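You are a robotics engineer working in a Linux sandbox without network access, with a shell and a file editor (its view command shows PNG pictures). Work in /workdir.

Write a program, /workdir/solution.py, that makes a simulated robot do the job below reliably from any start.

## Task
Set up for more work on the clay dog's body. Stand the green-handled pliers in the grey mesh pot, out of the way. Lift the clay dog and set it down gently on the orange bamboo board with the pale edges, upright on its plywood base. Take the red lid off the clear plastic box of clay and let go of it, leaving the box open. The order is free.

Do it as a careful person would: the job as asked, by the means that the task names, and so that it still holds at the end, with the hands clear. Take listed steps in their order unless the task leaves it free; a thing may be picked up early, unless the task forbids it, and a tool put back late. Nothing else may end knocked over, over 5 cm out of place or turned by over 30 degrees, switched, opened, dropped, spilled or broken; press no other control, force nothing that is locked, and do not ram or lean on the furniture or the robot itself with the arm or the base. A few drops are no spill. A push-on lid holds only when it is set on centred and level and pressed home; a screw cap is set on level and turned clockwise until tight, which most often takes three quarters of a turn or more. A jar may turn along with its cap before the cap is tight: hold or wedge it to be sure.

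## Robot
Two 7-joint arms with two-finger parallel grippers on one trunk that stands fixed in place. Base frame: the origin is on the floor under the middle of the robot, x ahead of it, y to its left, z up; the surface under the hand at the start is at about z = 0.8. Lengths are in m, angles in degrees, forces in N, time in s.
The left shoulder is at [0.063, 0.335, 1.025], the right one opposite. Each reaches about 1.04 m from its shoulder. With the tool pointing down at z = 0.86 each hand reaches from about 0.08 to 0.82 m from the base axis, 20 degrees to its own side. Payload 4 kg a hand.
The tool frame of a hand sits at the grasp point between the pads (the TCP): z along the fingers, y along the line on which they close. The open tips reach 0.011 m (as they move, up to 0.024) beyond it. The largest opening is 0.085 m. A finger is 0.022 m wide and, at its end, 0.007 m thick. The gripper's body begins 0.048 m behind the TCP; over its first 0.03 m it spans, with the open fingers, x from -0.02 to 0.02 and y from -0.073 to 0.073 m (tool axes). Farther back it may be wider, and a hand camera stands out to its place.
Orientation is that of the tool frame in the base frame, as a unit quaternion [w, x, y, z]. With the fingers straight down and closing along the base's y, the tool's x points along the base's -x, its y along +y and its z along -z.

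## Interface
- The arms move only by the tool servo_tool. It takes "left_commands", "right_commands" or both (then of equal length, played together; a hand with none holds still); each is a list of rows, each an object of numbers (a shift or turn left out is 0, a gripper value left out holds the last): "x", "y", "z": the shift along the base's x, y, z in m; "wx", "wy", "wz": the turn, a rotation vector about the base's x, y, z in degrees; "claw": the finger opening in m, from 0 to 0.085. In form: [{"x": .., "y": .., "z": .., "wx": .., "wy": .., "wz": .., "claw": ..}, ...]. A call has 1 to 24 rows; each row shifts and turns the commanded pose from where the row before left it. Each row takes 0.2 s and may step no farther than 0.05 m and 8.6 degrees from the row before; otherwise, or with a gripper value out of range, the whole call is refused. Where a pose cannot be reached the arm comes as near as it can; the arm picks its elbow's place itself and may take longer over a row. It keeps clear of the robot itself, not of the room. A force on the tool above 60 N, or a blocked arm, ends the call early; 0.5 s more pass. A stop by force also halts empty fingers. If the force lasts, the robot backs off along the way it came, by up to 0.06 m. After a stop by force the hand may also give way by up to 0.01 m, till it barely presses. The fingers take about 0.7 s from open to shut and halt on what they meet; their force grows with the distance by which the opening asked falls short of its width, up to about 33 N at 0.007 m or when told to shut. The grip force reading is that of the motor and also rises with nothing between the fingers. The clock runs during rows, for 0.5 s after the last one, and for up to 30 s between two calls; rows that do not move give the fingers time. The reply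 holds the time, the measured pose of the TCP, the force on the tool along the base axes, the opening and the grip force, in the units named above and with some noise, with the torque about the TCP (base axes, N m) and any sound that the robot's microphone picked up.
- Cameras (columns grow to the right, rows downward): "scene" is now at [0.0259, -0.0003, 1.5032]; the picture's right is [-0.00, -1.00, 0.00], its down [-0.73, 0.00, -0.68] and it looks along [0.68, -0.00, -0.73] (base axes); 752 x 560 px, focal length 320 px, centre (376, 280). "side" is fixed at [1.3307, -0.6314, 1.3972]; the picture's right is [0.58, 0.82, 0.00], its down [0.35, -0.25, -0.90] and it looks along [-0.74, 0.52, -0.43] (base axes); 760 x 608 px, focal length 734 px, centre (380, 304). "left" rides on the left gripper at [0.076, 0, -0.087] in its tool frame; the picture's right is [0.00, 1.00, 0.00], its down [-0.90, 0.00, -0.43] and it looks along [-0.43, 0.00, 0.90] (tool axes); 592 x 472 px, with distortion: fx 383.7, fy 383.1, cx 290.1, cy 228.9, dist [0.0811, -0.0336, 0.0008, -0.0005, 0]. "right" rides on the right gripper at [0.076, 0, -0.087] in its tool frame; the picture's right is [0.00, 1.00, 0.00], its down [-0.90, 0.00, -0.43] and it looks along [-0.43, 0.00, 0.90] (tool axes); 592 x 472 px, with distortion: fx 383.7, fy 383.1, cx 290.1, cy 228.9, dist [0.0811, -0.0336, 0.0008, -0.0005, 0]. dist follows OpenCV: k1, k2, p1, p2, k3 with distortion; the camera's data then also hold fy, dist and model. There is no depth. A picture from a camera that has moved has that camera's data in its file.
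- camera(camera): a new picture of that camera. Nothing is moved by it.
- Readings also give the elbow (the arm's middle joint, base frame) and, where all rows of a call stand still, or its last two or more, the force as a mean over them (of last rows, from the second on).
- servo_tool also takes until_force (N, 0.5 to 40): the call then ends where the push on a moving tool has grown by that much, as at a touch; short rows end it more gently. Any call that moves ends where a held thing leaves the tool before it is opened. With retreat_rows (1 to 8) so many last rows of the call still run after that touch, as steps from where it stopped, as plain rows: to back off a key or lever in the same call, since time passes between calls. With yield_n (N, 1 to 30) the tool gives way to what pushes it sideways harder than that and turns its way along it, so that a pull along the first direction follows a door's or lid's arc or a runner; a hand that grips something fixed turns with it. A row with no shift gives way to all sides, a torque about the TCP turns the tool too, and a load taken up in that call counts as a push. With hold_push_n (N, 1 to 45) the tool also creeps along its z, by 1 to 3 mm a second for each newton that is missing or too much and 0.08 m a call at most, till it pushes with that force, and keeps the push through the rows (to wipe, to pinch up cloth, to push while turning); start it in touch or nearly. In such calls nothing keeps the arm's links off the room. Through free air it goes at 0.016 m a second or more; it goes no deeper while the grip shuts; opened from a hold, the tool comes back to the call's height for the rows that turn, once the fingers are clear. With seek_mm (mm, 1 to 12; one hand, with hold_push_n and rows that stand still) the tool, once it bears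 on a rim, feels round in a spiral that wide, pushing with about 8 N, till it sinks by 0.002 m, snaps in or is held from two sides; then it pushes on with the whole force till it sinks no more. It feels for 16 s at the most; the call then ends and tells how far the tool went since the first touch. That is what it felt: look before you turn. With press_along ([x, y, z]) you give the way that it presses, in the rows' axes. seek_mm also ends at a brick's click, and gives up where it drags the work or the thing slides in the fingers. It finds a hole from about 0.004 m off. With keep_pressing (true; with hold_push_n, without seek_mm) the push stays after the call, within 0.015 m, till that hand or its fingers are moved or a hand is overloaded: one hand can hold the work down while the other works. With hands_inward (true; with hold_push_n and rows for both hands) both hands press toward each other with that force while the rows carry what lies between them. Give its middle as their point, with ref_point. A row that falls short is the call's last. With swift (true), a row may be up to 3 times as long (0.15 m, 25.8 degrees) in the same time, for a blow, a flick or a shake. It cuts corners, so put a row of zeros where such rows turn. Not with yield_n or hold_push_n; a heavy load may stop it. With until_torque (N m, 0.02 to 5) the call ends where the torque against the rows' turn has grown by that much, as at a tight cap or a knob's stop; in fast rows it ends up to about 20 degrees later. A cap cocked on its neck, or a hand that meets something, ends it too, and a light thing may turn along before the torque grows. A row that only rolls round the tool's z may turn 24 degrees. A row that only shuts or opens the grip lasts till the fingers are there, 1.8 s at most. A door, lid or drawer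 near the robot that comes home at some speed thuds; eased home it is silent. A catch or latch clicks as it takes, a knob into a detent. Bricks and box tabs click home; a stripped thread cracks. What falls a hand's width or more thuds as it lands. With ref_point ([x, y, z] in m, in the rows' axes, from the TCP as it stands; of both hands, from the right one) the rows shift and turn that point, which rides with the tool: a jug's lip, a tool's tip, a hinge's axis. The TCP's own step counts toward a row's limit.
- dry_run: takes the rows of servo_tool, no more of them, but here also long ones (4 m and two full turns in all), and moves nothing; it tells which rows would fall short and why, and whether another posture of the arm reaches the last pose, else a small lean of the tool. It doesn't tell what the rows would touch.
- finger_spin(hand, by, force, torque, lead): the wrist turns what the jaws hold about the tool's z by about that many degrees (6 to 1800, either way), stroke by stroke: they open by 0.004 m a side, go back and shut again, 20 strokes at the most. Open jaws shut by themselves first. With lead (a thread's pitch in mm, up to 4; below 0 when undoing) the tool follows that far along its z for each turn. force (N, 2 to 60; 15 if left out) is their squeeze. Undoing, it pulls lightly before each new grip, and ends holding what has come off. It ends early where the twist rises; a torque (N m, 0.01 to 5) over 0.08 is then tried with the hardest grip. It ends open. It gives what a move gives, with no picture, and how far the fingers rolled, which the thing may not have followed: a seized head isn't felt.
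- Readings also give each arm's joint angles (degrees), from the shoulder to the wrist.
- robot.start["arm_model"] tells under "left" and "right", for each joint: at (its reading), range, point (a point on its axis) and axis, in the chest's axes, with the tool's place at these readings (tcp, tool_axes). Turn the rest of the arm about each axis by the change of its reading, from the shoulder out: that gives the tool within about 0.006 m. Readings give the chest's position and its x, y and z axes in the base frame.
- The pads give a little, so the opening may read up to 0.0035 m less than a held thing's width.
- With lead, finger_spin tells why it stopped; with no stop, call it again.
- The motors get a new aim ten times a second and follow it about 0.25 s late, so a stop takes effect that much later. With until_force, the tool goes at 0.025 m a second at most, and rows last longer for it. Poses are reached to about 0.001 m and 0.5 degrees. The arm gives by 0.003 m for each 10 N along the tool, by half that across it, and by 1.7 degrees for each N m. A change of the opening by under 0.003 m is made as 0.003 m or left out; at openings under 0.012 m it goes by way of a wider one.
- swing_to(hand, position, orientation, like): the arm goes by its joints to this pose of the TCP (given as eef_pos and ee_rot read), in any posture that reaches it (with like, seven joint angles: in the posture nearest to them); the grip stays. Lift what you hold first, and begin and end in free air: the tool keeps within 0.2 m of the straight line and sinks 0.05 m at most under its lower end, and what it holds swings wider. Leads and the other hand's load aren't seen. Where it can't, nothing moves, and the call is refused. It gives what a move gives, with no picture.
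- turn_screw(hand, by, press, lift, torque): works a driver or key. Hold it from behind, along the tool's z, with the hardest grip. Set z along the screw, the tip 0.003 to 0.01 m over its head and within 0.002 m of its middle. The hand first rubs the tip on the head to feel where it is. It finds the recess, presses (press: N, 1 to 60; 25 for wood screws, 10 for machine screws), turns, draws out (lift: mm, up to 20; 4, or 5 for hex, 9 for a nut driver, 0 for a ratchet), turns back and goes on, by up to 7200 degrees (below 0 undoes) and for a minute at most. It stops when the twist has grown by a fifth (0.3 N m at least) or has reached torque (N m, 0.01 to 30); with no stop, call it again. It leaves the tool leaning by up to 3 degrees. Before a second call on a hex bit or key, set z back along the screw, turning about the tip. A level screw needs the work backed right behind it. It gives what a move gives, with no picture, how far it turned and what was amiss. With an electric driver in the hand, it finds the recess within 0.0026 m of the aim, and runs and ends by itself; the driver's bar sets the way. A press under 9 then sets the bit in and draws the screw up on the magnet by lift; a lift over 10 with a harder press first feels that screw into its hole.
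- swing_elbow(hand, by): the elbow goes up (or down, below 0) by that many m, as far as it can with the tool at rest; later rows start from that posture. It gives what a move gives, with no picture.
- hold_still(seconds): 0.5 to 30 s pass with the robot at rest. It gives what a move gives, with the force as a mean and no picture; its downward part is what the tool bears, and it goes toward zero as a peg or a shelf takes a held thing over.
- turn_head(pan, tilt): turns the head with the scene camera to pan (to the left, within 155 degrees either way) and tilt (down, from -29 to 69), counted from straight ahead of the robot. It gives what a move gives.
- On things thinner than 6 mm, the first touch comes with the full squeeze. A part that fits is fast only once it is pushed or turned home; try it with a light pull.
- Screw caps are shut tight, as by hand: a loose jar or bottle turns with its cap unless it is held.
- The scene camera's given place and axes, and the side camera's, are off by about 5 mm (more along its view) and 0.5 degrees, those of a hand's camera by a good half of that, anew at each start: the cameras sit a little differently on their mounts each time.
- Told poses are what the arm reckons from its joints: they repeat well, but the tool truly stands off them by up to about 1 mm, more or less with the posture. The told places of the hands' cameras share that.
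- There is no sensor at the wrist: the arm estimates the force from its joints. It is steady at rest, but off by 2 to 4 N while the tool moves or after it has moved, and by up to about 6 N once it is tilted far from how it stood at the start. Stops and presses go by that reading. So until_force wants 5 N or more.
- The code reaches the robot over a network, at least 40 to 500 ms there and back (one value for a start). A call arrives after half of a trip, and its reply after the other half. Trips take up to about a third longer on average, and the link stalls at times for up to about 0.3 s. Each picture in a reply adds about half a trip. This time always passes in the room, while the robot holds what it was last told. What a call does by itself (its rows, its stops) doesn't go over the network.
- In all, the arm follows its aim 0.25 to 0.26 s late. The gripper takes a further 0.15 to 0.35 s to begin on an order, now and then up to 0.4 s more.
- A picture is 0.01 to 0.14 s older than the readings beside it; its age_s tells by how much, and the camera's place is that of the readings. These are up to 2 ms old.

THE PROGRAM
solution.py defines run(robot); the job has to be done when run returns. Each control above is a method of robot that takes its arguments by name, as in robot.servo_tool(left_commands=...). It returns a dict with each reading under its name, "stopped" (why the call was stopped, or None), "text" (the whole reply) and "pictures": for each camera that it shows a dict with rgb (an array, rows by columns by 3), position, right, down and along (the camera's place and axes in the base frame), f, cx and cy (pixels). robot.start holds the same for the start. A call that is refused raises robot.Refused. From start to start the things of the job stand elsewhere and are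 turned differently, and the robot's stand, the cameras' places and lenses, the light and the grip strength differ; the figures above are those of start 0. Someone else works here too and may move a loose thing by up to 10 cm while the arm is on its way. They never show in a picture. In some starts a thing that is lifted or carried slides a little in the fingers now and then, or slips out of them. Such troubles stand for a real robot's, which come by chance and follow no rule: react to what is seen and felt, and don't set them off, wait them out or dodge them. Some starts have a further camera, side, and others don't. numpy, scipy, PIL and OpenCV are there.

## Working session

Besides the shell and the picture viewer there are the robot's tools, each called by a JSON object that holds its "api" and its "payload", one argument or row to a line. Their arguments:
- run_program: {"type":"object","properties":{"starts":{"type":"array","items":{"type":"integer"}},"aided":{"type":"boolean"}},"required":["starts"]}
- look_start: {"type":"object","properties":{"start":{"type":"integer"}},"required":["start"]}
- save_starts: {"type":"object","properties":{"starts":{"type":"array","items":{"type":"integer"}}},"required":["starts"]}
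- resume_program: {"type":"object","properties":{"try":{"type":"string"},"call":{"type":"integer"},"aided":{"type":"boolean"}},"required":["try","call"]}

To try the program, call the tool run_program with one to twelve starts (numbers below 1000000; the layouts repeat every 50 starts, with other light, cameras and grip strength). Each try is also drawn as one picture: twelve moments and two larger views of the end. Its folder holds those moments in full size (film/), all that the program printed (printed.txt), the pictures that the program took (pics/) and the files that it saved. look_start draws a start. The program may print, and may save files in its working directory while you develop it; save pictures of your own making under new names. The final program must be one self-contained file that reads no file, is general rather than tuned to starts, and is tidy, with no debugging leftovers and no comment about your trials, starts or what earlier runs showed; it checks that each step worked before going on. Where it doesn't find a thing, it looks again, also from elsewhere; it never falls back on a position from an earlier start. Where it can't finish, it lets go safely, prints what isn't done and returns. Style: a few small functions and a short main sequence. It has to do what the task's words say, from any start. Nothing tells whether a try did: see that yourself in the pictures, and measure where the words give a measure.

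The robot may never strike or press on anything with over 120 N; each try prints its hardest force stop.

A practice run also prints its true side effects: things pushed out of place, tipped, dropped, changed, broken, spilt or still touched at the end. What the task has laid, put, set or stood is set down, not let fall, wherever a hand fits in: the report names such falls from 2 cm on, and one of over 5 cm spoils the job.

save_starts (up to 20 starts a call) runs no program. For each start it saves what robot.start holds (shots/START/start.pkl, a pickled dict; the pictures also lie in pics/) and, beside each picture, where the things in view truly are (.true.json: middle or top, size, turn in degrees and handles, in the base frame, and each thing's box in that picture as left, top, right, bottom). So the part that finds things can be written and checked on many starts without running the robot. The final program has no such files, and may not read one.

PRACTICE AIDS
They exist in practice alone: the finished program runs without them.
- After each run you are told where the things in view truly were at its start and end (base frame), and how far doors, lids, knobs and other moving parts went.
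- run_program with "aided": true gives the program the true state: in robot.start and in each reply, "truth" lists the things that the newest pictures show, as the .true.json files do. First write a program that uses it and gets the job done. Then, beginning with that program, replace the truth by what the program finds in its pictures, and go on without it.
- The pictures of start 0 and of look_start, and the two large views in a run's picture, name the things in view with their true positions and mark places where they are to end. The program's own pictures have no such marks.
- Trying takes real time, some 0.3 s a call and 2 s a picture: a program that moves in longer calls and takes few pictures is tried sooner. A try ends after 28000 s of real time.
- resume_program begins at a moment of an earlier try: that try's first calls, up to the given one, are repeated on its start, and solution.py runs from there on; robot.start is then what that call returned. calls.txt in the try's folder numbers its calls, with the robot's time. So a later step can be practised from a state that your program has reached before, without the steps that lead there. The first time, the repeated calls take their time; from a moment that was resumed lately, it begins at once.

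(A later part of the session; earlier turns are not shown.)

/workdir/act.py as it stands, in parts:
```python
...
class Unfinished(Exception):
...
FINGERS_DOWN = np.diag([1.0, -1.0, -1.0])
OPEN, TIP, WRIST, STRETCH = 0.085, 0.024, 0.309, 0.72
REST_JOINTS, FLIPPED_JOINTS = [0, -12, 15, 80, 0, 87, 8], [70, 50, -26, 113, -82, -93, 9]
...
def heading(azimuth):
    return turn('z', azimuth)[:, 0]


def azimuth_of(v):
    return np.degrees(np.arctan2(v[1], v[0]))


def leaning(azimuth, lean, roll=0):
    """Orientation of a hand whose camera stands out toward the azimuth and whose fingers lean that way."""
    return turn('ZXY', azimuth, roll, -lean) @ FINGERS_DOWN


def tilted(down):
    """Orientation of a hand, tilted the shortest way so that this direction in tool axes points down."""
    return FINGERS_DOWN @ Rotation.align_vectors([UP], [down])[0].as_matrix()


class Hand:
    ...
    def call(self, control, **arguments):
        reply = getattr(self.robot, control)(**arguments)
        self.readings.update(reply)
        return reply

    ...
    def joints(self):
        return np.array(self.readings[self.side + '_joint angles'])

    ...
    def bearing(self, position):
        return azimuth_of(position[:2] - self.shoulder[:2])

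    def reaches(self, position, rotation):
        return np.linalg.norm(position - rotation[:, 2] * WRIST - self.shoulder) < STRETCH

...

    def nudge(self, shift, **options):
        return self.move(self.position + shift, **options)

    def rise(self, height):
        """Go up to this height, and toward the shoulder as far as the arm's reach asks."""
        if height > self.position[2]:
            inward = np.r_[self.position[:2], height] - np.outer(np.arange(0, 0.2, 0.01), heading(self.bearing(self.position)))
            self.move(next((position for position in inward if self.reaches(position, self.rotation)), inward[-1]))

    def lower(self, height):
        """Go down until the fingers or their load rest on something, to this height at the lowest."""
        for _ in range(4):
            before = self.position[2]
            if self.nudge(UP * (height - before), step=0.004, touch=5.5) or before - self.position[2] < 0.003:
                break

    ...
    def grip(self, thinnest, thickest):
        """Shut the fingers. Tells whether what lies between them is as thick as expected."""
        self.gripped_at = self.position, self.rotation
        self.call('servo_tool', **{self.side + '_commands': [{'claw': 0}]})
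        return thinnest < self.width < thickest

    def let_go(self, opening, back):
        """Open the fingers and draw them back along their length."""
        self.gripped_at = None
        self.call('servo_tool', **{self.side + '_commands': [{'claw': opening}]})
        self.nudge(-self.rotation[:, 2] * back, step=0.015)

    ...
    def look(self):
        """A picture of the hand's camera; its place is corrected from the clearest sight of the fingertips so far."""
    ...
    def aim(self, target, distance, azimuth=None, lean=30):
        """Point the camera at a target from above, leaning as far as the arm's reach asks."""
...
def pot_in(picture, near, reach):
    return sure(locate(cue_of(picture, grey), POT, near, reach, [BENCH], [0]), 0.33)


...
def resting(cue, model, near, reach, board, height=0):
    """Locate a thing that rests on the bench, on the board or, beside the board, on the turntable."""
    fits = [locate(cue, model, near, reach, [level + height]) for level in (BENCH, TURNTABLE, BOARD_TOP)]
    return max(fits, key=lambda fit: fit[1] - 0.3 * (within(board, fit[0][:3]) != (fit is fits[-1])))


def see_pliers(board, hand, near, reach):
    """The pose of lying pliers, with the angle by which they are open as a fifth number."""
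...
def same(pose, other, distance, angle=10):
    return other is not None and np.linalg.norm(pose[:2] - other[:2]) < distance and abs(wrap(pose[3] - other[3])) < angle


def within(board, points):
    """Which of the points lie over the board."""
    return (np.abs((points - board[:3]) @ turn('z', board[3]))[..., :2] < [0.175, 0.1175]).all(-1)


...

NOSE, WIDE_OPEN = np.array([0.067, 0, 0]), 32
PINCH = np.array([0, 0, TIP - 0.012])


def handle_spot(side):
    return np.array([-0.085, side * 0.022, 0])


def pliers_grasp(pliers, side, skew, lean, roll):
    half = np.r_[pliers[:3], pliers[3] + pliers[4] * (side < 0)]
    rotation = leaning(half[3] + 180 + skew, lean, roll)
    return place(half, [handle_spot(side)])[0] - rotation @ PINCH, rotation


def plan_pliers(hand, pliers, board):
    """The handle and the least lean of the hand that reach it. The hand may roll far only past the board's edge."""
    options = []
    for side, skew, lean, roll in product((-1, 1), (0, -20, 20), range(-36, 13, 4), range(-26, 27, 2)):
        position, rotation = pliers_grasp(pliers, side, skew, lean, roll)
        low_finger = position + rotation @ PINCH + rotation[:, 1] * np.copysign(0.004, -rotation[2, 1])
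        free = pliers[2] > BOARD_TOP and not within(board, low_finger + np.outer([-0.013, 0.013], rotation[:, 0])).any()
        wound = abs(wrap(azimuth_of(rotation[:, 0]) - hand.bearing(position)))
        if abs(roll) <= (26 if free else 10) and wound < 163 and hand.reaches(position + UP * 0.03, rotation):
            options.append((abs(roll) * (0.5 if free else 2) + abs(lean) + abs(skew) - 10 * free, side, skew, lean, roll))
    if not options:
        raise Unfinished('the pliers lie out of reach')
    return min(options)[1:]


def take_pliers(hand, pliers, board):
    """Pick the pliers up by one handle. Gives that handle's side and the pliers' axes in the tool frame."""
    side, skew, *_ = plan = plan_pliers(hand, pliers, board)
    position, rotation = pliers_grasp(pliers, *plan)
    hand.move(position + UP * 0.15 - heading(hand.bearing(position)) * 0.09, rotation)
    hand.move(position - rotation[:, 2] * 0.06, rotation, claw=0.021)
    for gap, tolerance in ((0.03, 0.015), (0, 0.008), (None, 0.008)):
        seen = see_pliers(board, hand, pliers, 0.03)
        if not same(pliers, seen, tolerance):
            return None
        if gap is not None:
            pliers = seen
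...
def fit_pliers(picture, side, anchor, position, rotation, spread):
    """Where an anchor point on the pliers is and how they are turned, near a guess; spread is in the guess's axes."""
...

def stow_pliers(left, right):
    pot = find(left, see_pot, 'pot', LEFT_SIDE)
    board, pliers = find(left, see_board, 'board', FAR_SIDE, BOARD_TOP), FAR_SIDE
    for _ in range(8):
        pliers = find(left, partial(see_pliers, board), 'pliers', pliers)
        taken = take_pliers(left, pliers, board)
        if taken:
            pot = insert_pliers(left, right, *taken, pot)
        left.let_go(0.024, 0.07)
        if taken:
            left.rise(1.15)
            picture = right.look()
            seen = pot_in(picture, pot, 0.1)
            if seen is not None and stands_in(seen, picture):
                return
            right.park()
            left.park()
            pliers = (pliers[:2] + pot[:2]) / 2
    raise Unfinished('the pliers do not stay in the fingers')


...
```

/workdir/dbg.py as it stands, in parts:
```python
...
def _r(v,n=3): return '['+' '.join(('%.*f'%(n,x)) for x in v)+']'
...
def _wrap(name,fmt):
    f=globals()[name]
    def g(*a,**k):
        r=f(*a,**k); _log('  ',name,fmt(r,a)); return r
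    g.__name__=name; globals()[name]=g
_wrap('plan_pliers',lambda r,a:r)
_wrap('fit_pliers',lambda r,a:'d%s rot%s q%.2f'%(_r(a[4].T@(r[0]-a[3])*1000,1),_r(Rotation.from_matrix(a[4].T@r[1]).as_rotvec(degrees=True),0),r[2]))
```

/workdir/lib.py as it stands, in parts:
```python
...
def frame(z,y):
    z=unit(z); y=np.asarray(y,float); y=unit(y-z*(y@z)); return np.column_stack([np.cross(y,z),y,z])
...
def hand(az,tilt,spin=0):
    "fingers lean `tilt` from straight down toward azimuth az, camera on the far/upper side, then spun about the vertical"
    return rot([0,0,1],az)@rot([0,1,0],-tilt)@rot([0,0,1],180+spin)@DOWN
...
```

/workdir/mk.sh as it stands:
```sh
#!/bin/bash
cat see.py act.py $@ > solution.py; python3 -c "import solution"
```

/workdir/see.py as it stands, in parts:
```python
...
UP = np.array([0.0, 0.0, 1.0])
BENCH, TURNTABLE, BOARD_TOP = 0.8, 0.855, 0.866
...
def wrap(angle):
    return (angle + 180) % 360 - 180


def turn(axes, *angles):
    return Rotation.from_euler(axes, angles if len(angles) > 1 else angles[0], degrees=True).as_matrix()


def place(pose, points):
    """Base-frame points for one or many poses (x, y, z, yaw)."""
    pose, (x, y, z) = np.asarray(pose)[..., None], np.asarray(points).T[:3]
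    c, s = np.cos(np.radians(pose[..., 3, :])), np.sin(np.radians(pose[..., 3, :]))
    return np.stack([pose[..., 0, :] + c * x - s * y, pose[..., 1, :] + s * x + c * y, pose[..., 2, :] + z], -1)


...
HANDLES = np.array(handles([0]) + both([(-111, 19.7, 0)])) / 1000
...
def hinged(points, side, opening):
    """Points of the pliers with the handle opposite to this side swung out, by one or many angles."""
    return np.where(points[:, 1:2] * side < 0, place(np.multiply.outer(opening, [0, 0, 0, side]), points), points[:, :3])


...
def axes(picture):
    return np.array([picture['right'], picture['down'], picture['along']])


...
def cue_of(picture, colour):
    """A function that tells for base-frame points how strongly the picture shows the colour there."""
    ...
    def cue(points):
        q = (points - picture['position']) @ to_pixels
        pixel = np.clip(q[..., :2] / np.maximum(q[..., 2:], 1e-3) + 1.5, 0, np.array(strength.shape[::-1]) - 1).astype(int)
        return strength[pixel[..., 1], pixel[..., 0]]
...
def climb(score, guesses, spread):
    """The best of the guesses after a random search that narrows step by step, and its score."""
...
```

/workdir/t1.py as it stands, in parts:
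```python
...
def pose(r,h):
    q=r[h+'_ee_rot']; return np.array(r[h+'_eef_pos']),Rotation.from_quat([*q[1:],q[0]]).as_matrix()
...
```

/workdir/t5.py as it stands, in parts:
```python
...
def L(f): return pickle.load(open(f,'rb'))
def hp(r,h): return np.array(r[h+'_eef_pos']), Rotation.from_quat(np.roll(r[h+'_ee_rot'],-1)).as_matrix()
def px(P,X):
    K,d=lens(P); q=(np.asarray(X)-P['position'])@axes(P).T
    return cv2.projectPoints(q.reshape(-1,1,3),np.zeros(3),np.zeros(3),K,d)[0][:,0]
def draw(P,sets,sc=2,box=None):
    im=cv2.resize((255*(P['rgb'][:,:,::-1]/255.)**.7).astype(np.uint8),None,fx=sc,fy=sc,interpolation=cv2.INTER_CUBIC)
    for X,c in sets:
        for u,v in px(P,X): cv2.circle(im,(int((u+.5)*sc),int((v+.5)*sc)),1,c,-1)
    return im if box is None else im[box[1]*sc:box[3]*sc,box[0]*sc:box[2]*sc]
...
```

```bash
cd /workdir && cat > t18.py <<'E'
from t5 import *
import glob
for d in sorted(glob.glob('runs/02[23]_*')):
    F=sorted(glob.glob(d+'/*.pkl')); g=None
    for f in F:
        if 'see_pliers' in f: g=f; n=0
        elif 'insert_pliers' in f and g and n==0:
            n=1
            _,T,r,_=L(g); p,R=hp(r,'left'); t=T['long-nosed pliers']; H=R.T@turn('z',t['yaw']); c0=R.T@(t['centre']-p)
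            P,T,r,_=L(f); p,R=hp(r,'left'); t=T['long-nosed pliers']; c1=R.T@(t['centre']-p)
            nrm=np.array([np.cos(np.radians(t['yaw'])),np.sin(np.radians(t['yaw'])),0])
            print(d[5:],'c0',(c0*1000).round(),'c1',(c1*1000).round(),'d(pl axes)',(H.T@(c1-c0)*1000).round(),'normal',H[:,2].round(2),'tilt',t['tilt'],'exp %.0f'%np.degrees(np.arccos((R@H)[2,2])),'yaw',t['yaw'],'exp %.0f'%azimuth_of((R@H)[:,0]), t['size'], 'w%.4f'%r['left_gripper_width'])
E
python3 t18.py
```

```text
022_start1 c0 [-61.  11.  18.] c1 [-60.  13.  19.] d(pl axes) [-1.  2. -1.] normal [-0.    0.24 -0.97] tilt 90 exp 90 yaw -174.0 exp -174 [0.186, 0.038, 0.011] w0.0129
022_start15 c0 [-57.  13.  18.] c1 [-59.  11.  19.] d(pl axes) [ 1. -3. -1.] normal [-0.    0.08 -1.  ] tilt 90 exp 90 yaw 177.0 exp 177 [0.186, 0.038, 0.011] w0.0124
022_start18 c0 [-59.  10.  17.] c1 [-58.  10.  19.] d(pl axes) [-1.  0. -2.] normal [ 0.    0.38 -0.93] tilt 90 exp 90 yaw -159.0 exp -160 [0.186, 0.038, 0.011] w0.0128
022_start23 c0 [-59.  11.  17.] c1 [-58.  11.  19.] d(pl axes) [-1.  1. -2.] normal [ 0.    0.28 -0.96] tilt 90 exp 90 yaw -167.0 exp -168 [0.186, 0.038, 0.011] w0.0128
022_start25 c0 [-59.  11.  17.] c1 [-58.  11.  19.] d(pl axes) [-1. -0. -2.] normal [-0.    0.21 -0.98] tilt 90 exp 90 yaw -132.0 exp -132 [0.186, 0.038, 0.011] w0.0127
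022_start6 c0 [-59.  10.  17.] c1 [-59.  11.  19.] d(pl axes) [ 1.  1. -2.] normal [-0.    0.28 -0.96] tilt 90 exp 90 yaw -178.0 exp -178 [0.186, 0.038, 0.011] w0.0129
022_start8 c0 [-60.  13.  18.] c1 [-60.  12.  19.] d(pl axes) [ 0. -1. -1.] normal [-0.    0.04 -1.  ] tilt 90 exp 90 yaw -158.0 exp -157 [0.186, 0.038, 0.011] w0.0125
022_start9 c0 [-59.  12.  19.] c1 [-59.  12.  19.] d(pl axes) [ 1. -0.  0.] normal [-0.    0.03 -1.  ] tilt 90 exp 90 yaw -170.0 exp -170 [0.186, 0.038, 0.011] w0.0125
023_start54 c0 [-48.  18.  47.] c1 [-49.  14.  49.] d(pl axes) [ 1. -4. -1.] normal [-0.43  0.02 -0.9 ] tilt 88 exp 87 yaw -174.0 exp -175 [0.186, 0.038, 0.011] w0.0115
023_start55 c0 [-57.   9.  18.] c1 [-59.  10.  18.] d(pl axes) [2. 1. 0.] normal [ 0.    0.25 -0.97] tilt 90 exp 90 yaw -137.0 exp -137 [0.186, 0.038, 0.011] w0.0128
023_start57 c0 [-58.  21.  43.] c1 [-56.  19.  51.] d(pl axes) [ 1. -3. -9.] normal [-0.32  0.01 -0.95] tilt 95 exp 89 yaw -133.0 exp -152 [0.186, 0.038, 0.011] w0.0112
023_start60 c0 [-58.  10.  17.] c1 [-59.  10.  18.] d(pl axes) [ 1.  1. -1.] normal [ 0.    0.4  -0.91] tilt 90 exp 90 yaw -140.0 exp -141 [0.186, 0.038, 0.011] w0.0130
023_start61 c0 [-62.  11.  17.] c1 [-61.  13.  20.] d(pl axes) [-1.  3. -2.] normal [ 0.    0.28 -0.96] tilt 92 exp 90 yaw -134.0 exp -140 [0.186, 0.038, 0.011] w0.0129
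023_start62 c0 [-58.  13.  33.] c1 [-54.  16.  45.] d(pl axes) [ -3.   6. -11.] normal [-0.14  0.18 -0.97] tilt 98 exp 90 yaw -133.0 exp -156 [0.186, 0.038, 0.011] w0.0115
023_start62 c0 [-61.  13.  18.] c1 [-60.  13.  18.] d(pl axes) [-1.  0. -0.] normal [ 0.01 -0.   -1.  ] tilt 39 exp 39 yaw -139.0 exp -140 [0.186, 0.038, 0.011] w0.0125
023_start64 c0 [-60.  11.  18.] c1 [-60.  13.  25.] d(pl axes) [ 0.  2. -8.] normal [-0.    0.08 -1.  ] tilt 97 exp 90 yaw -135.0 exp -159 [0.186, 0.038, 0.011] w0.0123
023_start66 c0 [-55.  10.  48.] c1 [-51.  18.  52.] d(pl axes) [-3.  7. -6.] normal [-0.41  0.   -0.91] tilt 93 exp 90 yaw -155.0 exp -167 [0.186, 0.038, 0.011] w0.0112
023_start67 c0 [-62.  11.  17.] c1 [-61.  12.  20.] d(pl axes) [-1.  1. -2.] normal [ 0.    0.25 -0.97] tilt 90 exp 90 yaw -145.0 exp -146 [0.186, 0.038, 0.011] w0.0127
023_start69 c0 [-62.   9.  17.] c1 [-60.  12.  20.] d(pl axes) [-2.  4. -2.] normal [ 0.    0.24 -0.97] tilt 90 exp 90 yaw -149.0 exp -151 [0.186, 0.038, 0.011] w0.0128
023_start70 c0 [-58.  11.  17.] c1 [-58.  11.  19.] d(pl axes) [-0.  0. -2.] normal [-0.    0.24 -0.97] tilt 90 exp 90 yaw -144.0 exp -144 [0.186, 0.038, 0.011] w0.0127
023_start72 c0 [-62.   9.  16.] c1 [-61.  13.  20.] d(pl axes) [-1.  5. -1.] normal [ 0.    0.4  -0.91] tilt 90 exp 90 yaw -152.0 exp -153 [0.186, 0.038, 0.011] w0.0127
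```

```bash
cd /workdir && cat > t19.py <<'E'
from t5 import *
import glob
ims=[]
for d,k in (('runs/023_start62',2),('runs/023_start66',1),('runs/023_start57',1),('runs/022_start8',1)):
    F=sorted(glob.glob(d+'/*.pkl')); I=[f for f in F if 'insert' in f]; g=[f for f in F if 'see_pl' in f and f<I[0]][-1]
    _,T,r,_=L(g); p,R=hp(r,'left'); t=T['long-nosed pliers']; pose=np.r_[place([*t['centre'],t['yaw']],[[.024,.0105,0]])[0],t['yaw']]
    spot=handle_spot(-1); pinch=R.T@(place(pose,[spot])[0]-p)*[1,0,1]; held=R.T@turn('z',pose[3])
    P,T,r,_=L(I[k]); p,R=hp(r,'left'); t=T['long-nosed pliers']
    at,A,q=fit_pliers(P,-1,spot,p+R@pinch,R@held,[0.007,0.0015,0.0015,5,10,3])
    print(d,'d',((R@held).T@(at-p-R@pinch)*1000).round(1),Rotation.from_matrix((R@held).T@A).as_rotvec(degrees=True).round(1),q, t)
    M=np.vstack([HANDLES,np.outer(np.linspace(-.3,1,14),NOSE)])
    u,v=px(P,[at])[0].astype(int); u0=max(u-70,0)
    ims.append(draw(P,[(p+R@pinch+(M-spot)@(R@held).T,(255,255,0)),(at+(M-spot)@A.T,(0,0,255)),([t['centre']],(255,255,255))],3,(u0,0,u0+130,290)))
cv2.imwrite('view/a.png',np.hstack(ims))
E
python3 t19.py
```

```text
runs/023_start62 d [-0.6 -0.1 -1. ] [-0.5  3.  -1. ] 0.9147359128840319 {'name': 'long-nosed pliers', 'centre': [0.379, 0.315, 1.02], 'size': [0.186, 0.038, 0.011], 'yaw': -141.0, 'tilt': 94, 'foot_top_z': [0.927, 1.113]}
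runs/023_start66 d [0.9 0.6 0. ] [ 0.7 -3.6  0.4] 0.9498114402150084 {'name': 'long-nosed pliers', 'centre': [0.399, 0.275, 1.02], 'size': [0.186, 0.038, 0.011], 'yaw': -157.0, 'tilt': 92, 'foot_top_z': [0.927, 1.114]}
runs/023_start57 d [4.  0.5 1.1] [ 0.8  5.  -0.7] 0.879790419481084 {'name': 'long-nosed pliers', 'centre': [0.349, 0.388, 1.018], 'size': [0.186, 0.038, 0.011], 'yaw': -134.0, 'tilt': 94, 'foot_top_z': [0.924, 1.111]}
runs/022_start8 d [-5.5  1.1  2.6] [ 2.5 -3.3  0.9] 0.613968946594992 {'name': 'long-nosed pliers', 'centre': [0.383, 0.365, 1.017], 'size': [0.186, 0.038, 0.011], 'yaw': -158.0, 'tilt': 90, 'foot_top_z': [0.923, 1.112]}
```

View /workdir/view/a.png

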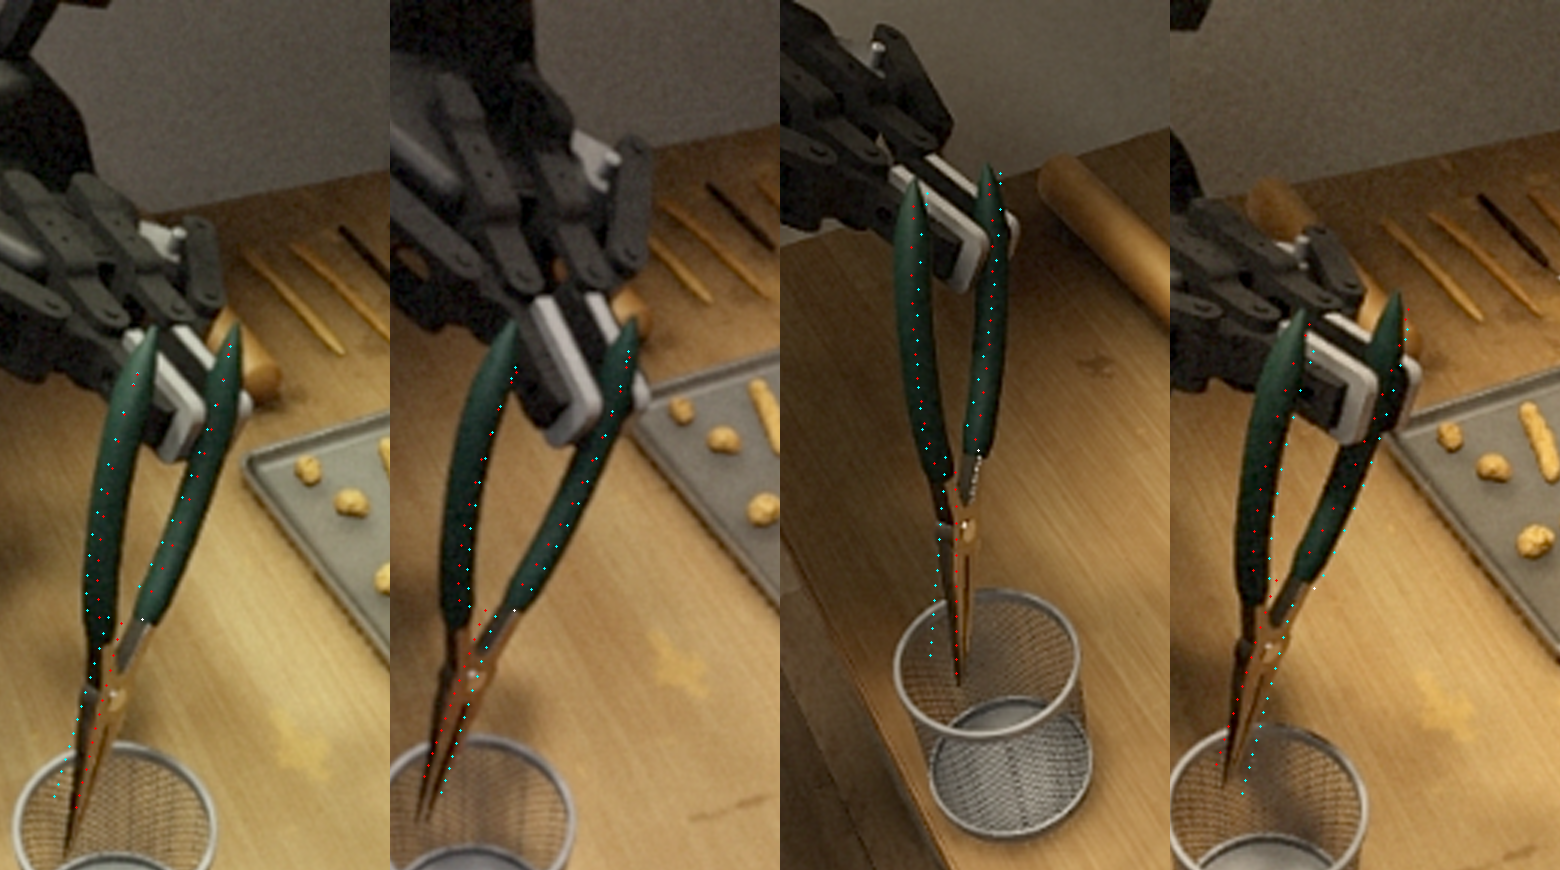

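```bash
cd /workdir && cp act.py act_v5.py && python3 - <<'E'
s=open('act.py').read()
def rep(a,b):
    global s
    assert s.count(a)==1,(s.count(a),a)
    s=s.replace(a,b)
rep("OPEN, TIP, WRIST, STRETCH = 0.085, 0.024, 0.309, 0.72","OPEN, TIP, WRIST, FOLD, STRETCH = 0.085, 0.024, 0.309, 0.28, 0.72")
a=s.index("    def reaches(self"); b=s.index("    def nudge(")
s=s[:a]+'''    def wrist(self, position, rotation):
        return position - rotation[:, 2] * WRIST - self.shoulder

    def reaches(self, position, rotation):
        return np.linalg.norm(self.wrist(position, rotation)) < STRETCH

    def in_reach(self, position, rotation, limits=(FOLD, STRETCH)):
        """The position, shifted toward or away from the shoulder as far as the arm's reach asks."""
        wrist = self.wrist(position, rotation)
        radius, bounds = np.hypot(*wrist[:2]), np.sqrt(np.maximum(np.square(limits) - wrist[2] ** 2, 0))
        return position + wrist * [1, 1, 0] * (np.clip(radius, *bounds) / radius - 1)

    def rows(self, position, rotation, count):
        """Steps to a pose, as straight as the reach allows, turning the way round that the wrist allows."""
        start, ends = self.position, (self.rotation, rotation)
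        spins = [azimuth_of((r @ tilted(-r[2]).T)[:, 0]) for r in ends]
        spin = wrap(spins[1] - spins[0])
        wound = spin - self.sign * self.joints[6] - wrap(self.bearing(position) - self.bearing(start))
        if abs(spin) > 45 and abs(wound) > 180:
            spin -= 360 * np.sign(wound)
        spans = [FOLD, STRETCH] + [np.linalg.norm(self.wrist(*pose)) for pose in zip((start, position), ends)]
        parts = np.linspace(0, 1, count + 1)
        turns = [turn('z', spins[0] + spin * t) @ tilted(-ends[0][2] * (1 - t) - ends[1][2] * t) for t in parts]
        places = [self.in_reach(start + (position - start) * t, r, (min(spans), max(spans))) for t, r in zip(parts, turns)]
        return np.c_[np.diff(places, axis=0),
                     [Rotation.from_matrix(b @ a.T).as_rotvec(degrees=True) for a, b in zip(turns, turns[1:])]]

    def move(self, position, rotation=None, step=0.04, claw=None, touch=None):
        """Go to a pose, or until a touch of this force. Tells whether it got there."""
        rotation = self.rotation if rotation is None else rotation
        sizes = np.linalg.norm(self.rows(position, rotation, 40).reshape(-1, 2, 3), axis=2)
        count = int(40 * (sizes / [step, min(7, step * 300)]).max()) + 1
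        rows = [dict(zip(('x', 'y', 'z', 'wx', 'wy', 'wz'), row), **({} if claw is None else {'claw': claw}))
                for row in self.rows(position, rotation, count).tolist()]
        guard = {'until_force': touch} if touch else {}
        stopped = any(self.call('servo_tool', **{self.side + '_commands': rows[i:i + 24]}, **guard)['stopped']
                      for i in range(0, count, 24))
        return not stopped and np.linalg.norm(position - self.position) < 0.015

'''+s[b:]
a=s.index('        """Go up to this height, and toward'); b=s.index("    def lower(")
s=s[:a]+'''        if height > self.position[2]:
            self.move(self.in_reach(np.r_[self.position[:2], height], self.rotation))

'''+s[b:]
rep('''    return max(fits, key=lambda fit: fit[1] - 0.3 * (within(board, fit[0][:3]) != (fit is fits[-1])))
''','''    return max(((pose, score - 0.3 * (within(board, pose[:3]) != (pose[2] >= BOARD_TOP))) for pose, score in fits),
               key=lambda fit: fit[1])
''')
a=s.index("NOSE, WIDE_OPEN ="); b=s.index("def stow_pliers")
s=s[:a]+'''NOSE, WIDE_OPEN = np.array([0.067, 0, 0]), 32


def handle_spot(side):
    return np.array([-0.083, side * 0.022, 0])


def handle_of(pliers, side):
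    """The spot to pinch on one handle of lying pliers, and the heading of that half."""
    yaw = pliers[3] + pliers[4] * (side < 0)
    return place(np.r_[pliers[:3], yaw], [handle_spot(side)])[0], yaw


def pliers_grasp(pliers, side, skew, lean, roll):
    """The hand's pose with the lowest part of its pads round the handle."""
    spot, yaw = handle_of(pliers, side)
    rotation = leaning(yaw + 180 + skew, lean, roll)
    return spot - rotation @ [-0.011 * np.sin(np.radians(lean)), 0, TIP / 2], rotation


def plan_pliers(hand, pliers, board):
    """The handle and the least lean of the hand that reach it. The hand may roll far only past the board's edge."""
    options = []
    for side, skew, lean, roll in product((-1, 1), (0, -20, 20, -35, 35), range(-36, 13, 4), range(-26, 27, 2)):
        position, rotation = pliers_grasp(pliers, side, skew, lean, roll)
        low_finger = position + rotation @ [0, np.copysign(0.004, -rotation[2, 1]), TIP / 2]
        free = pliers[2] > BOARD_TOP and not within(board, low_finger + np.outer([-0.013, 0.013], rotation[:, 0])).any()
        wound = abs(wrap(azimuth_of(rotation[:, 0]) - hand.bearing(position)))
        if abs(roll) <= (26 if free else 10) and wound < 163 and hand.reaches(position + UP * 0.03, rotation):
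            options.append((abs(roll) * (0.5 if free else 2) + abs(lean) + 2 * abs(skew) - 10 * free, side, skew, lean, roll))
    if not options:
        raise Unfinished('the pliers lie out of reach')
    return min(options)[1:]


def take_pliers(hand, pliers, board):
    """Pick the pliers up by one handle. Gives its side, and the pinched spot and the pliers' axes in the tool frame.

    Where the handle can only be reached askew, the pinch just turns the pliers for the next attempt."""
    side, skew, *_ = plan = plan_pliers(hand, pliers, board)
    position, rotation = pliers_grasp(pliers, *plan)
    hand.move(hand.in_reach(position + UP * 0.15, rotation), rotation)
    hand.move(position - rotation[:, 2] * 0.06, rotation, claw=0.021 + 0.0005 * abs(skew))
    for gap, tolerance in ((0.03, 0.015), (0, 0.008), (None, 0.008)):
        seen = see_pliers(board, hand, pliers, 0.03)
        if not same(pliers, seen, tolerance):
            return None
        if gap is not None:
            pliers = seen
            position, rotation = pliers_grasp(pliers, *plan)
            if not hand.move(position - rotation[:, 2] * gap, rotation, step=0.01 if gap else 0.003, touch=5):
                hand.nudge(-rotation[:, 2] * 0.0007)
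    if hand.grip(0.007, 0.017) and not skew:
        spot, yaw = handle_of(pliers, side)
        pinch = (spot - hand.position) @ rotation * [1, 0, 1]
        hand.nudge(UP * 0.025, step=0.01)
        return (side, pinch, rotation.T @ turn('z', yaw)) if hand.holds else None


def fit_pliers(pictures, side, anchor, position, rotation, spread):
    """Where the pliers' pivot is and how they are turned, near a guess for an anchor point on them."""
    views = [(cue_of(picture, green), axes(picture)[0]) for picture in pictures]

    def posed(changes):
        turns = rotation @ Rotation.from_rotvec(changes[..., 3:6], degrees=True).as_matrix()
        return position + changes[..., :3] @ rotation.T - turns @ anchor, turns

    def score(changes):
        places, turns = posed(changes)
        points = hinged(HANDLES, side, np.clip(changes[:, 6] + WIDE_OPEN / 2, 0, WIDE_OPEN))
        points = places[:, None] + points @ turns.transpose(0, 2, 1)
        fit = sum(weight * cue(points + across * offset).mean(1) for cue, across in views
                  for offset, weight in ((-0.009, -0.4), (-0.002, 0.5), (0.002, 0.5), (0.009, -0.4)))
        return fit / len(views) - 0.015 * ((changes[:, :6] / spread) ** 2).sum(1)
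    scatter = np.r_[spread, WIDE_OPEN / 2]
    change, quality = climb(score, np.random.default_rng(0).normal(size=(20000, 7)) * scatter, scatter / 4)
    return *posed(change), quality


def stands_in(pot, picture):
    spread = [0.004, 0.02, 0.02, 90, 25, 25]
    pivot, rotation, quality = fit_pliers([picture], 1, NOSE, pot[:3] + UP * 0.006, turn('y', 90), spread)
    return quality > 0.5 and np.linalg.norm(pivot + rotation @ NOSE - pot[:3]) < 0.05 and rotation[2, 0] < -0.7


def hang_pliers(hand, side, held, pivot, target, step):
    """Bring the pivot to the target, nose down, so that the jaws clear the pot's rim whether they are shut or open."""
    rotation = tilted(held @ heading(side * WIDE_OPEN / 2))
    rotation = turn('z', hand.bearing(target) - 75 - azimuth_of(rotation[:, 2])) @ rotation
    hand.move(target - rotation @ pivot, rotation, step=step)


def insert_pliers(hand, watcher, side, pinch, held, pot):
    """Lower the pliers into the pot in stages, while both hands watch; a miss starts them again from the top."""
    heights, stage, spot = BENCH + np.array([0.225, 0.195, 0.172, 0.135]), 0, handle_spot(side)
    pivot = pinch - held @ spot
    hand.rise(1.0)
    for _ in range(16):
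        hang_pliers(hand, side, held, pivot, np.r_[pot[:2], heights[stage]], 0.01 if stage else 0.03)
        if not hand.holds:
            return pot
        if hand.readings[hand.side + '_elbow'][2] < 1.0:
            hand.call('swing_elbow', hand=hand.side, by=0.12)
        if stage == 0:
            watcher.aim(pot[:3] + UP * 0.18, 0.4, azimuth=70, lean=65)
        pictures = watcher.look(), hand.look()
        seen = pot_in(pictures[0], pot, 0.15)
        at, rotation, quality = fit_pliers(pictures, side, spot, hand.position + hand.rotation @ pinch,
                                           hand.rotation @ held, [0.008, 0.002, 0.003, 6, 10, 6])
        if quality > 0.4:
            pivot, held = (at - hand.position) @ hand.rotation, hand.rotation.T @ rotation
        at, nose = hand.position + [pivot, pivot + held @ NOSE] @ hand.rotation.T
        aligned = seen is not None and np.hypot(*(at - seen[:3])[:2]) < 0.014 and np.hypot(*(nose - seen[:3])[:2]) < 0.031
        pot, stage, above = pot if seen is None else seen, stage + 1 if aligned else 0, hand.position[2] - at[2]
        if stage == len(heights):
            hand.lower(BENCH + 0.055 + above)
            if hand.position[2] < BENCH + 0.088 + above:
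                hand.nudge(UP * 0.001)
                return pot
            stage = 0
        if stage == 0:
            hand.rise(heights[0] + above - 0.005)
    raise Unfinished('the pliers do not go into the pot')


'''+s[b:]
rep("        left.let_go(0.024, 0.07)\n","        left.let_go(max(left.width, 0.024), 0.07)\n")
open('act.py','w').write(s)
d=open('dbg.py').read()
a=d.index("_wrap('fit_pliers'")
d=d[:a]+'''def _fp(r,a):
    t=_T.get('long-nosed pliers'); e=''
    if t and a[1]<0: e=' err%s tilt %s/%.0f'%(_r((r[0]+r[1]@[-.024,-.0105,0]-t['centre'])*1000,0),t['tilt'],np.degrees(np.arccos(r[1][2,2])))
    return 'd%s rot%s%s q%.2f'%(_r(a[4].T@(r[0]+r[1]@a[2]-a[3])*1000,1),_r(Rotation.from_matrix(a[4].T@r[1]).as_rotvec(degrees=True),0),e,r[2])
_wrap('fit_pliers',_fp)
'''
open('dbg.py','w').write(d)
E
./mk.sh dbg.py
cat > k9.py <<'E'
from k3 import *
from multiprocessing import Pool
class Fake:
    class Refused(Exception): pass
    def __init__(s): s.q=np.radians([-11,-12,14,80,-2,87,10]); s.bad=[]; s.tag=''; s.low=9; s.w=.085
    def rd(s):
        p,R,P,A=K.fk(s.q); return {'left_eef_pos':p,'left_ee_rot':np.roll(Rotation.from_matrix(R).as_quat(),1),'left_gripper_width':s.w,'left_joint angles':wrap(np.degrees(s.q)),'left_elbow':P[3],'stopped':None}
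    def servo_tool(s,left_commands,**k):
        p,R,_,_=K.fk(s.q)
        for r in left_commands:
            d=np.array([r.get(k,0) for k in 'xyz']); w=np.array([r.get(k,0) for k in('wx','wy','wz')])
            if np.linalg.norm(d)>.05 or np.linalg.norm(w)>8.6: s.bad.append(s.tag+':REFUSED')
            p=p+d; R=Rotation.from_rotvec(w,degrees=True).as_matrix()@R
            q=K.ik(p,R,s.q,margin=np.radians(1))
            if q is None: s.bad.append(s.tag+':'+str(np.round(np.degrees(s.q)).astype(int))); raise Unfinished
            if np.abs(q-s.q).max()>.9: s.bad.append(s.tag+':jump')
            s.q=q; s.low=min(s.low,K.fk(q)[2][3][2])
        return s.rd()
def one(i):
    g=np.random.default_rng(i); o=np.array([g.choice([0,.05,.1]),g.choice([-.05,0,.05])]); board=np.r_[np.array([.838,.102])+o,.866,21]
    c=np.r_[np.array([.743,.158])+o,.871,-121.]; pot=np.r_[np.array([g.uniform(.33,.55),g.uniform(.2,.44)])+o,.8,0]
    if MODE=='moved':
        while True:
            c2=c+np.r_[heading(g.uniform(0,360))*g.uniform(.03,.1),g.uniform(-60,60)]
            if within(board,place(c2,[(-.05,0,0),(.05,0,0)])).all(): c=c2; break
    if MODE=='bench': c=np.r_[pot[:2]+heading(g.uniform(-90,90))[:2]*g.uniform(.1,.2),.8055,g.uniform(-180,180)]
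    pl=np.r_[place(c,[[.024,.0105,0]])[0],c[3],0]
    F=Fake(); h=Hand(F,'left',F.rd()); plans=[]
    try:
        for _ in range(3):
            F.tag='aim'; h.aim(np.r_[pl[:2],.8],.5); h.aim(pl[:3],.38)
            F.tag='plan'; side,skew,*_=plan=plan_pliers(h,pl,board); plans.append(plan); p,R=pliers_grasp(pl,*plan)
            F.tag='over'; h.move(h.in_reach(p+UP*.15,R),R); F.tag='down'; h.move(p-R[:,2]*.06,R); h.move(p-R[:,2]*.005,R)
            if not skew: break
            sp,y=handle_of(pl,side); pl=np.r_[sp-turn('z',y+skew)@handle_spot(side),y+skew,0]; h.let_go(.024,.07)
        sp,y=handle_of(pl,side); held=R.T@turn('z',y); pivot=(sp-h.position)@R-held@handle_spot(side)
        F.tag='rise'; h.nudge(UP*.025); h.rise(1.0); F.tag='hang'; hang_pliers(h,side,held,pivot,np.r_[pot[:2],1.025],.03)
        F.tag='in'; lo=F.low; hang_pliers(h,side,held,pivot,np.r_[pot[:2],.87],.01); F.tag='out'; h.let_go(.024,.07); h.rise(1.15)
    except Unfinished as e:
        if not F.bad: F.bad.append(str(e)); 
        lo=F.low
    return i,c.round(2),pot[:2].round(2),plans,F.bad[:1],round(lo,2),round(F.low,2)
MODE=sys.argv[1]
if __name__=='__main__':
    R=Pool(2).map(one,range(int(sys.argv[2])))
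    for r in R:
        if r[4] or r[5]<.95: print(*r)
    print(sum(bool(r[4]) for r in R),'bad of',len(R),'skewed',sum(len(r[3])>1 for r in R),'side+',sum(r[3][-1][0]>0 for r in R if r[3]))
E
export OMP_NUM_THREADS=1; time python3 k9.py std 30; time python3 k9.py moved 80
```

```text
0 bad of 30 skewed 0 side+ 0
1 [   0.84    0.14    0.87 -130.2 ] [0.59 0.23] [] ['the pliers lie out of reach'] 1.33 1.33
2 [ 8.0000e-01  5.0000e-02  8.7000e-01 -1.6299e+02] [0.5  0.35] [] ['the pliers lie out of reach'] 1.34 1.34
3 [ 8.1000e-01  9.0000e-02  8.7000e-01 -1.2902e+02] [0.48 0.34] [(-1, 0, 8, -18)] [] 0.92 0.82
4 [   0.91    0.24    0.87 -135.82] [0.54 0.48] [] ['the pliers lie out of reach'] 1.34 1.34
5 [   0.92    0.21    0.87 -152.86] [0.61 0.37] [] ['the pliers lie out of reach'] 1.33 1.33
8 [ 8.6000e-01  2.0000e-02  8.7000e-01 -1.3407e+02] [0.65 0.23] [] ['the pliers lie out of reach'] 1.31 1.31
10 [   0.81    0.13    0.87 -129.94] [0.48 0.45] [] ['the pliers lie out of reach'] 1.35 1.35
15 [   0.91    0.23    0.87 -163.45] [0.61 0.33] [] ['the pliers lie out of reach'] 1.34 1.34
16 [ 8.6000e-01  9.0000e-02  8.7000e-01 -1.7568e+02] [0.47 0.22] [] ['the pliers lie out of reach'] 1.32 1.32
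18 [ 8.0000e-01  1.0000e-01  8.7000e-01 -1.2396e+02] [0.59 0.27] [] ['the pliers lie out of reach'] 1.35 1.35
19 [ 8.100e-01  9.000e-02  8.700e-01 -1.436e+02] [0.58 0.27] [] ['the pliers lie out of reach'] 1.35 1.35
20 [ 7.800e-01  1.000e-01  8.700e-01 -1.724e+02] [0.53 0.18] [] ['the pliers lie out of reach'] 1.38 1.38
28 [   0.83    0.21    0.87 -141.47] [0.57 0.43] [] ['the pliers lie out of reach'] 1.36 1.36
29 [ 9.3000e-01  1.0000e-01  8.7000e-01 -1.0523e+02] [0.54 0.27] [] ['the pliers lie out of reach'] 1.31 1.31
30 [ 7.9000e-01  7.0000e-02  8.7000e-01 -1.2352e+02] [0.42 0.17] [(-1, -20, 12, -10), (-1, 0, 12, -10)] [] 0.93 0.83
33 [ 8.5000e-01  9.0000e-02  8.7000e-01 -1.5675e+02] [0.56 0.42] [] ['the pliers lie out of reach'] 1.32 1.32
35 [ 7.8000e-01  1.5000e-01  8.7000e-01 -1.8089e+02] [0.43 0.42] [] ['the pliers lie out of reach'] 1.39 1.39
36 [ 7.7000e-01  8.0000e-02  8.7000e-01 -1.2573e+02] [0.47 0.36] [(-1, 0, 8, -10)] [] 0.9 0.81
38 [ 7.8000e-01  1.0000e-01  8.7000e-01 -1.2842e+02] [0.38 0.37] [(-1, 0, 8, -10)] [] 0.92 0.82
39 [ 8.0000e-01  9.0000e-02  8.7000e-01 -1.0188e+02] [0.55 0.23] [(-1, -20, 12, -10), (-1, 0, 12, -10)] [] 0.86 0.79
40 [   0.79    0.17    0.87 -167.96] [0.53 0.48] [] ['the pliers lie out of reach'] 1.39 1.39
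41 [ 8.3000e-01  1.3000e-01  8.7000e-01 -1.3903e+02] [0.55 0.28] [] ['the pliers lie out of reach'] 1.33 1.33
42 [  0.73   0.17   0.87 -63.93] [0.43 0.46] [(-1, 0, 0, 0)] ['hang:jump'] 1.08 1.03
43 [ 8.3000e-01  1.0000e-01  8.7000e-01 -1.5404e+02] [0.39 0.2 ] [] ['the pliers lie out of reach'] 1.33 1.33
46 [ 7.900e-01  1.200e-01  8.700e-01 -1.211e+02] [0.4  0.32] [(-1, -20, 12, -8), (-1, 0, 12, -8)] [] 0.93 0.83
50 [   0.89    0.2     0.87 -103.37] [0.61 0.38] [] ['the pliers lie out of reach'] 1.33 1.33
51 [ 8.2000e-01  1.3000e-01  8.7000e-01 -1.3039e+02] [0.45 0.31] [] ['the pliers lie out of reach'] 1.34 1.34
55 [   0.89    0.22    0.87 -171.2 ] [0.62 0.3 ] [] ['the pliers lie out of reach'] 1.36 1.36
56 [ 7.8000e-01  1.4000e-01  8.7000e-01 -1.5273e+02] [0.38 0.49] [] ['the pliers lie out of reach'] 1.39 1.39
57 [   0.84    0.18    0.87 -115.01] [0.43 0.45] [] ['the pliers lie out of reach'] 1.33 1.33
58 [ 8.5000e-01  8.0000e-02  8.7000e-01 -1.4859e+02] [0.57 0.21] [] ['the pliers lie out of reach'] 1.35 1.35
59 [ 9.4000e-01  1.6000e-01  8.7000e-01 -1.6856e+02] [0.61 0.23] [] ['the pliers lie out of reach'] 1.35 1.35
60 [ 8.3000e-01  1.0000e-01  8.7000e-01 -1.1494e+02] [0.34 0.16] [] ['the pliers lie out of reach'] 1.31 1.31
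64 [   0.87    0.2     0.87 -162.94] [0.5  0.27] [] ['the pliers lie out of reach'] 1.33 1.33
65 [ 7.9000e-01  1.1000e-01  8.7000e-01 -1.7791e+02] [0.44 0.24] [] ['the pliers lie out of reach'] 1.38 1.38
66 [  0.8    0.16   0.87 -79.12] [0.58 0.27] [(-1, 0, 0, -6)] [] 0.94 0.84
67 [ 8.8000e-01  1.3000e-01  8.7000e-01 -1.7956e+02] [0.46 0.32] [] ['the pliers lie out of reach'] 1.36 1.36
68 [ 8.600e-01  1.400e-01  8.700e-01 -1.437e+02] [0.57 0.36] [] ['the pliers lie out of reach'] 1.31 1.31
70 [   0.87    0.14    0.87 -126.02] [0.54 0.28] [] ['the pliers lie out of reach'] 1.35 1.35
71 [ 8.1000e-01  7.0000e-02  8.7000e-01 -1.7551e+02] [0.55 0.33] [] ['the pliers lie out of reach'] 1.35 1.35
72 [   0.81    0.19    0.87 -146.04] [0.43 0.31] [] ['the pliers lie out of reach'] 1.37 1.37
73 [ 8.9000e-01  1.5000e-01  8.7000e-01 -1.7716e+02] [0.5  0.26] [] ['the pliers lie out of reach'] 1.35 1.35
78 [ 8.7000e-01  1.1000e-01  8.7000e-01 -1.1265e+02] [0.63 0.32] [] ['the pliers lie out of reach'] 1.33 1.33
36 bad of 80 skewed 13 side+ 1
real	0m6.103s
user	0m10.933s
sys	0m0.059s

real	0m14.738s
user	0m28.218s
sys	0m0.058s
```

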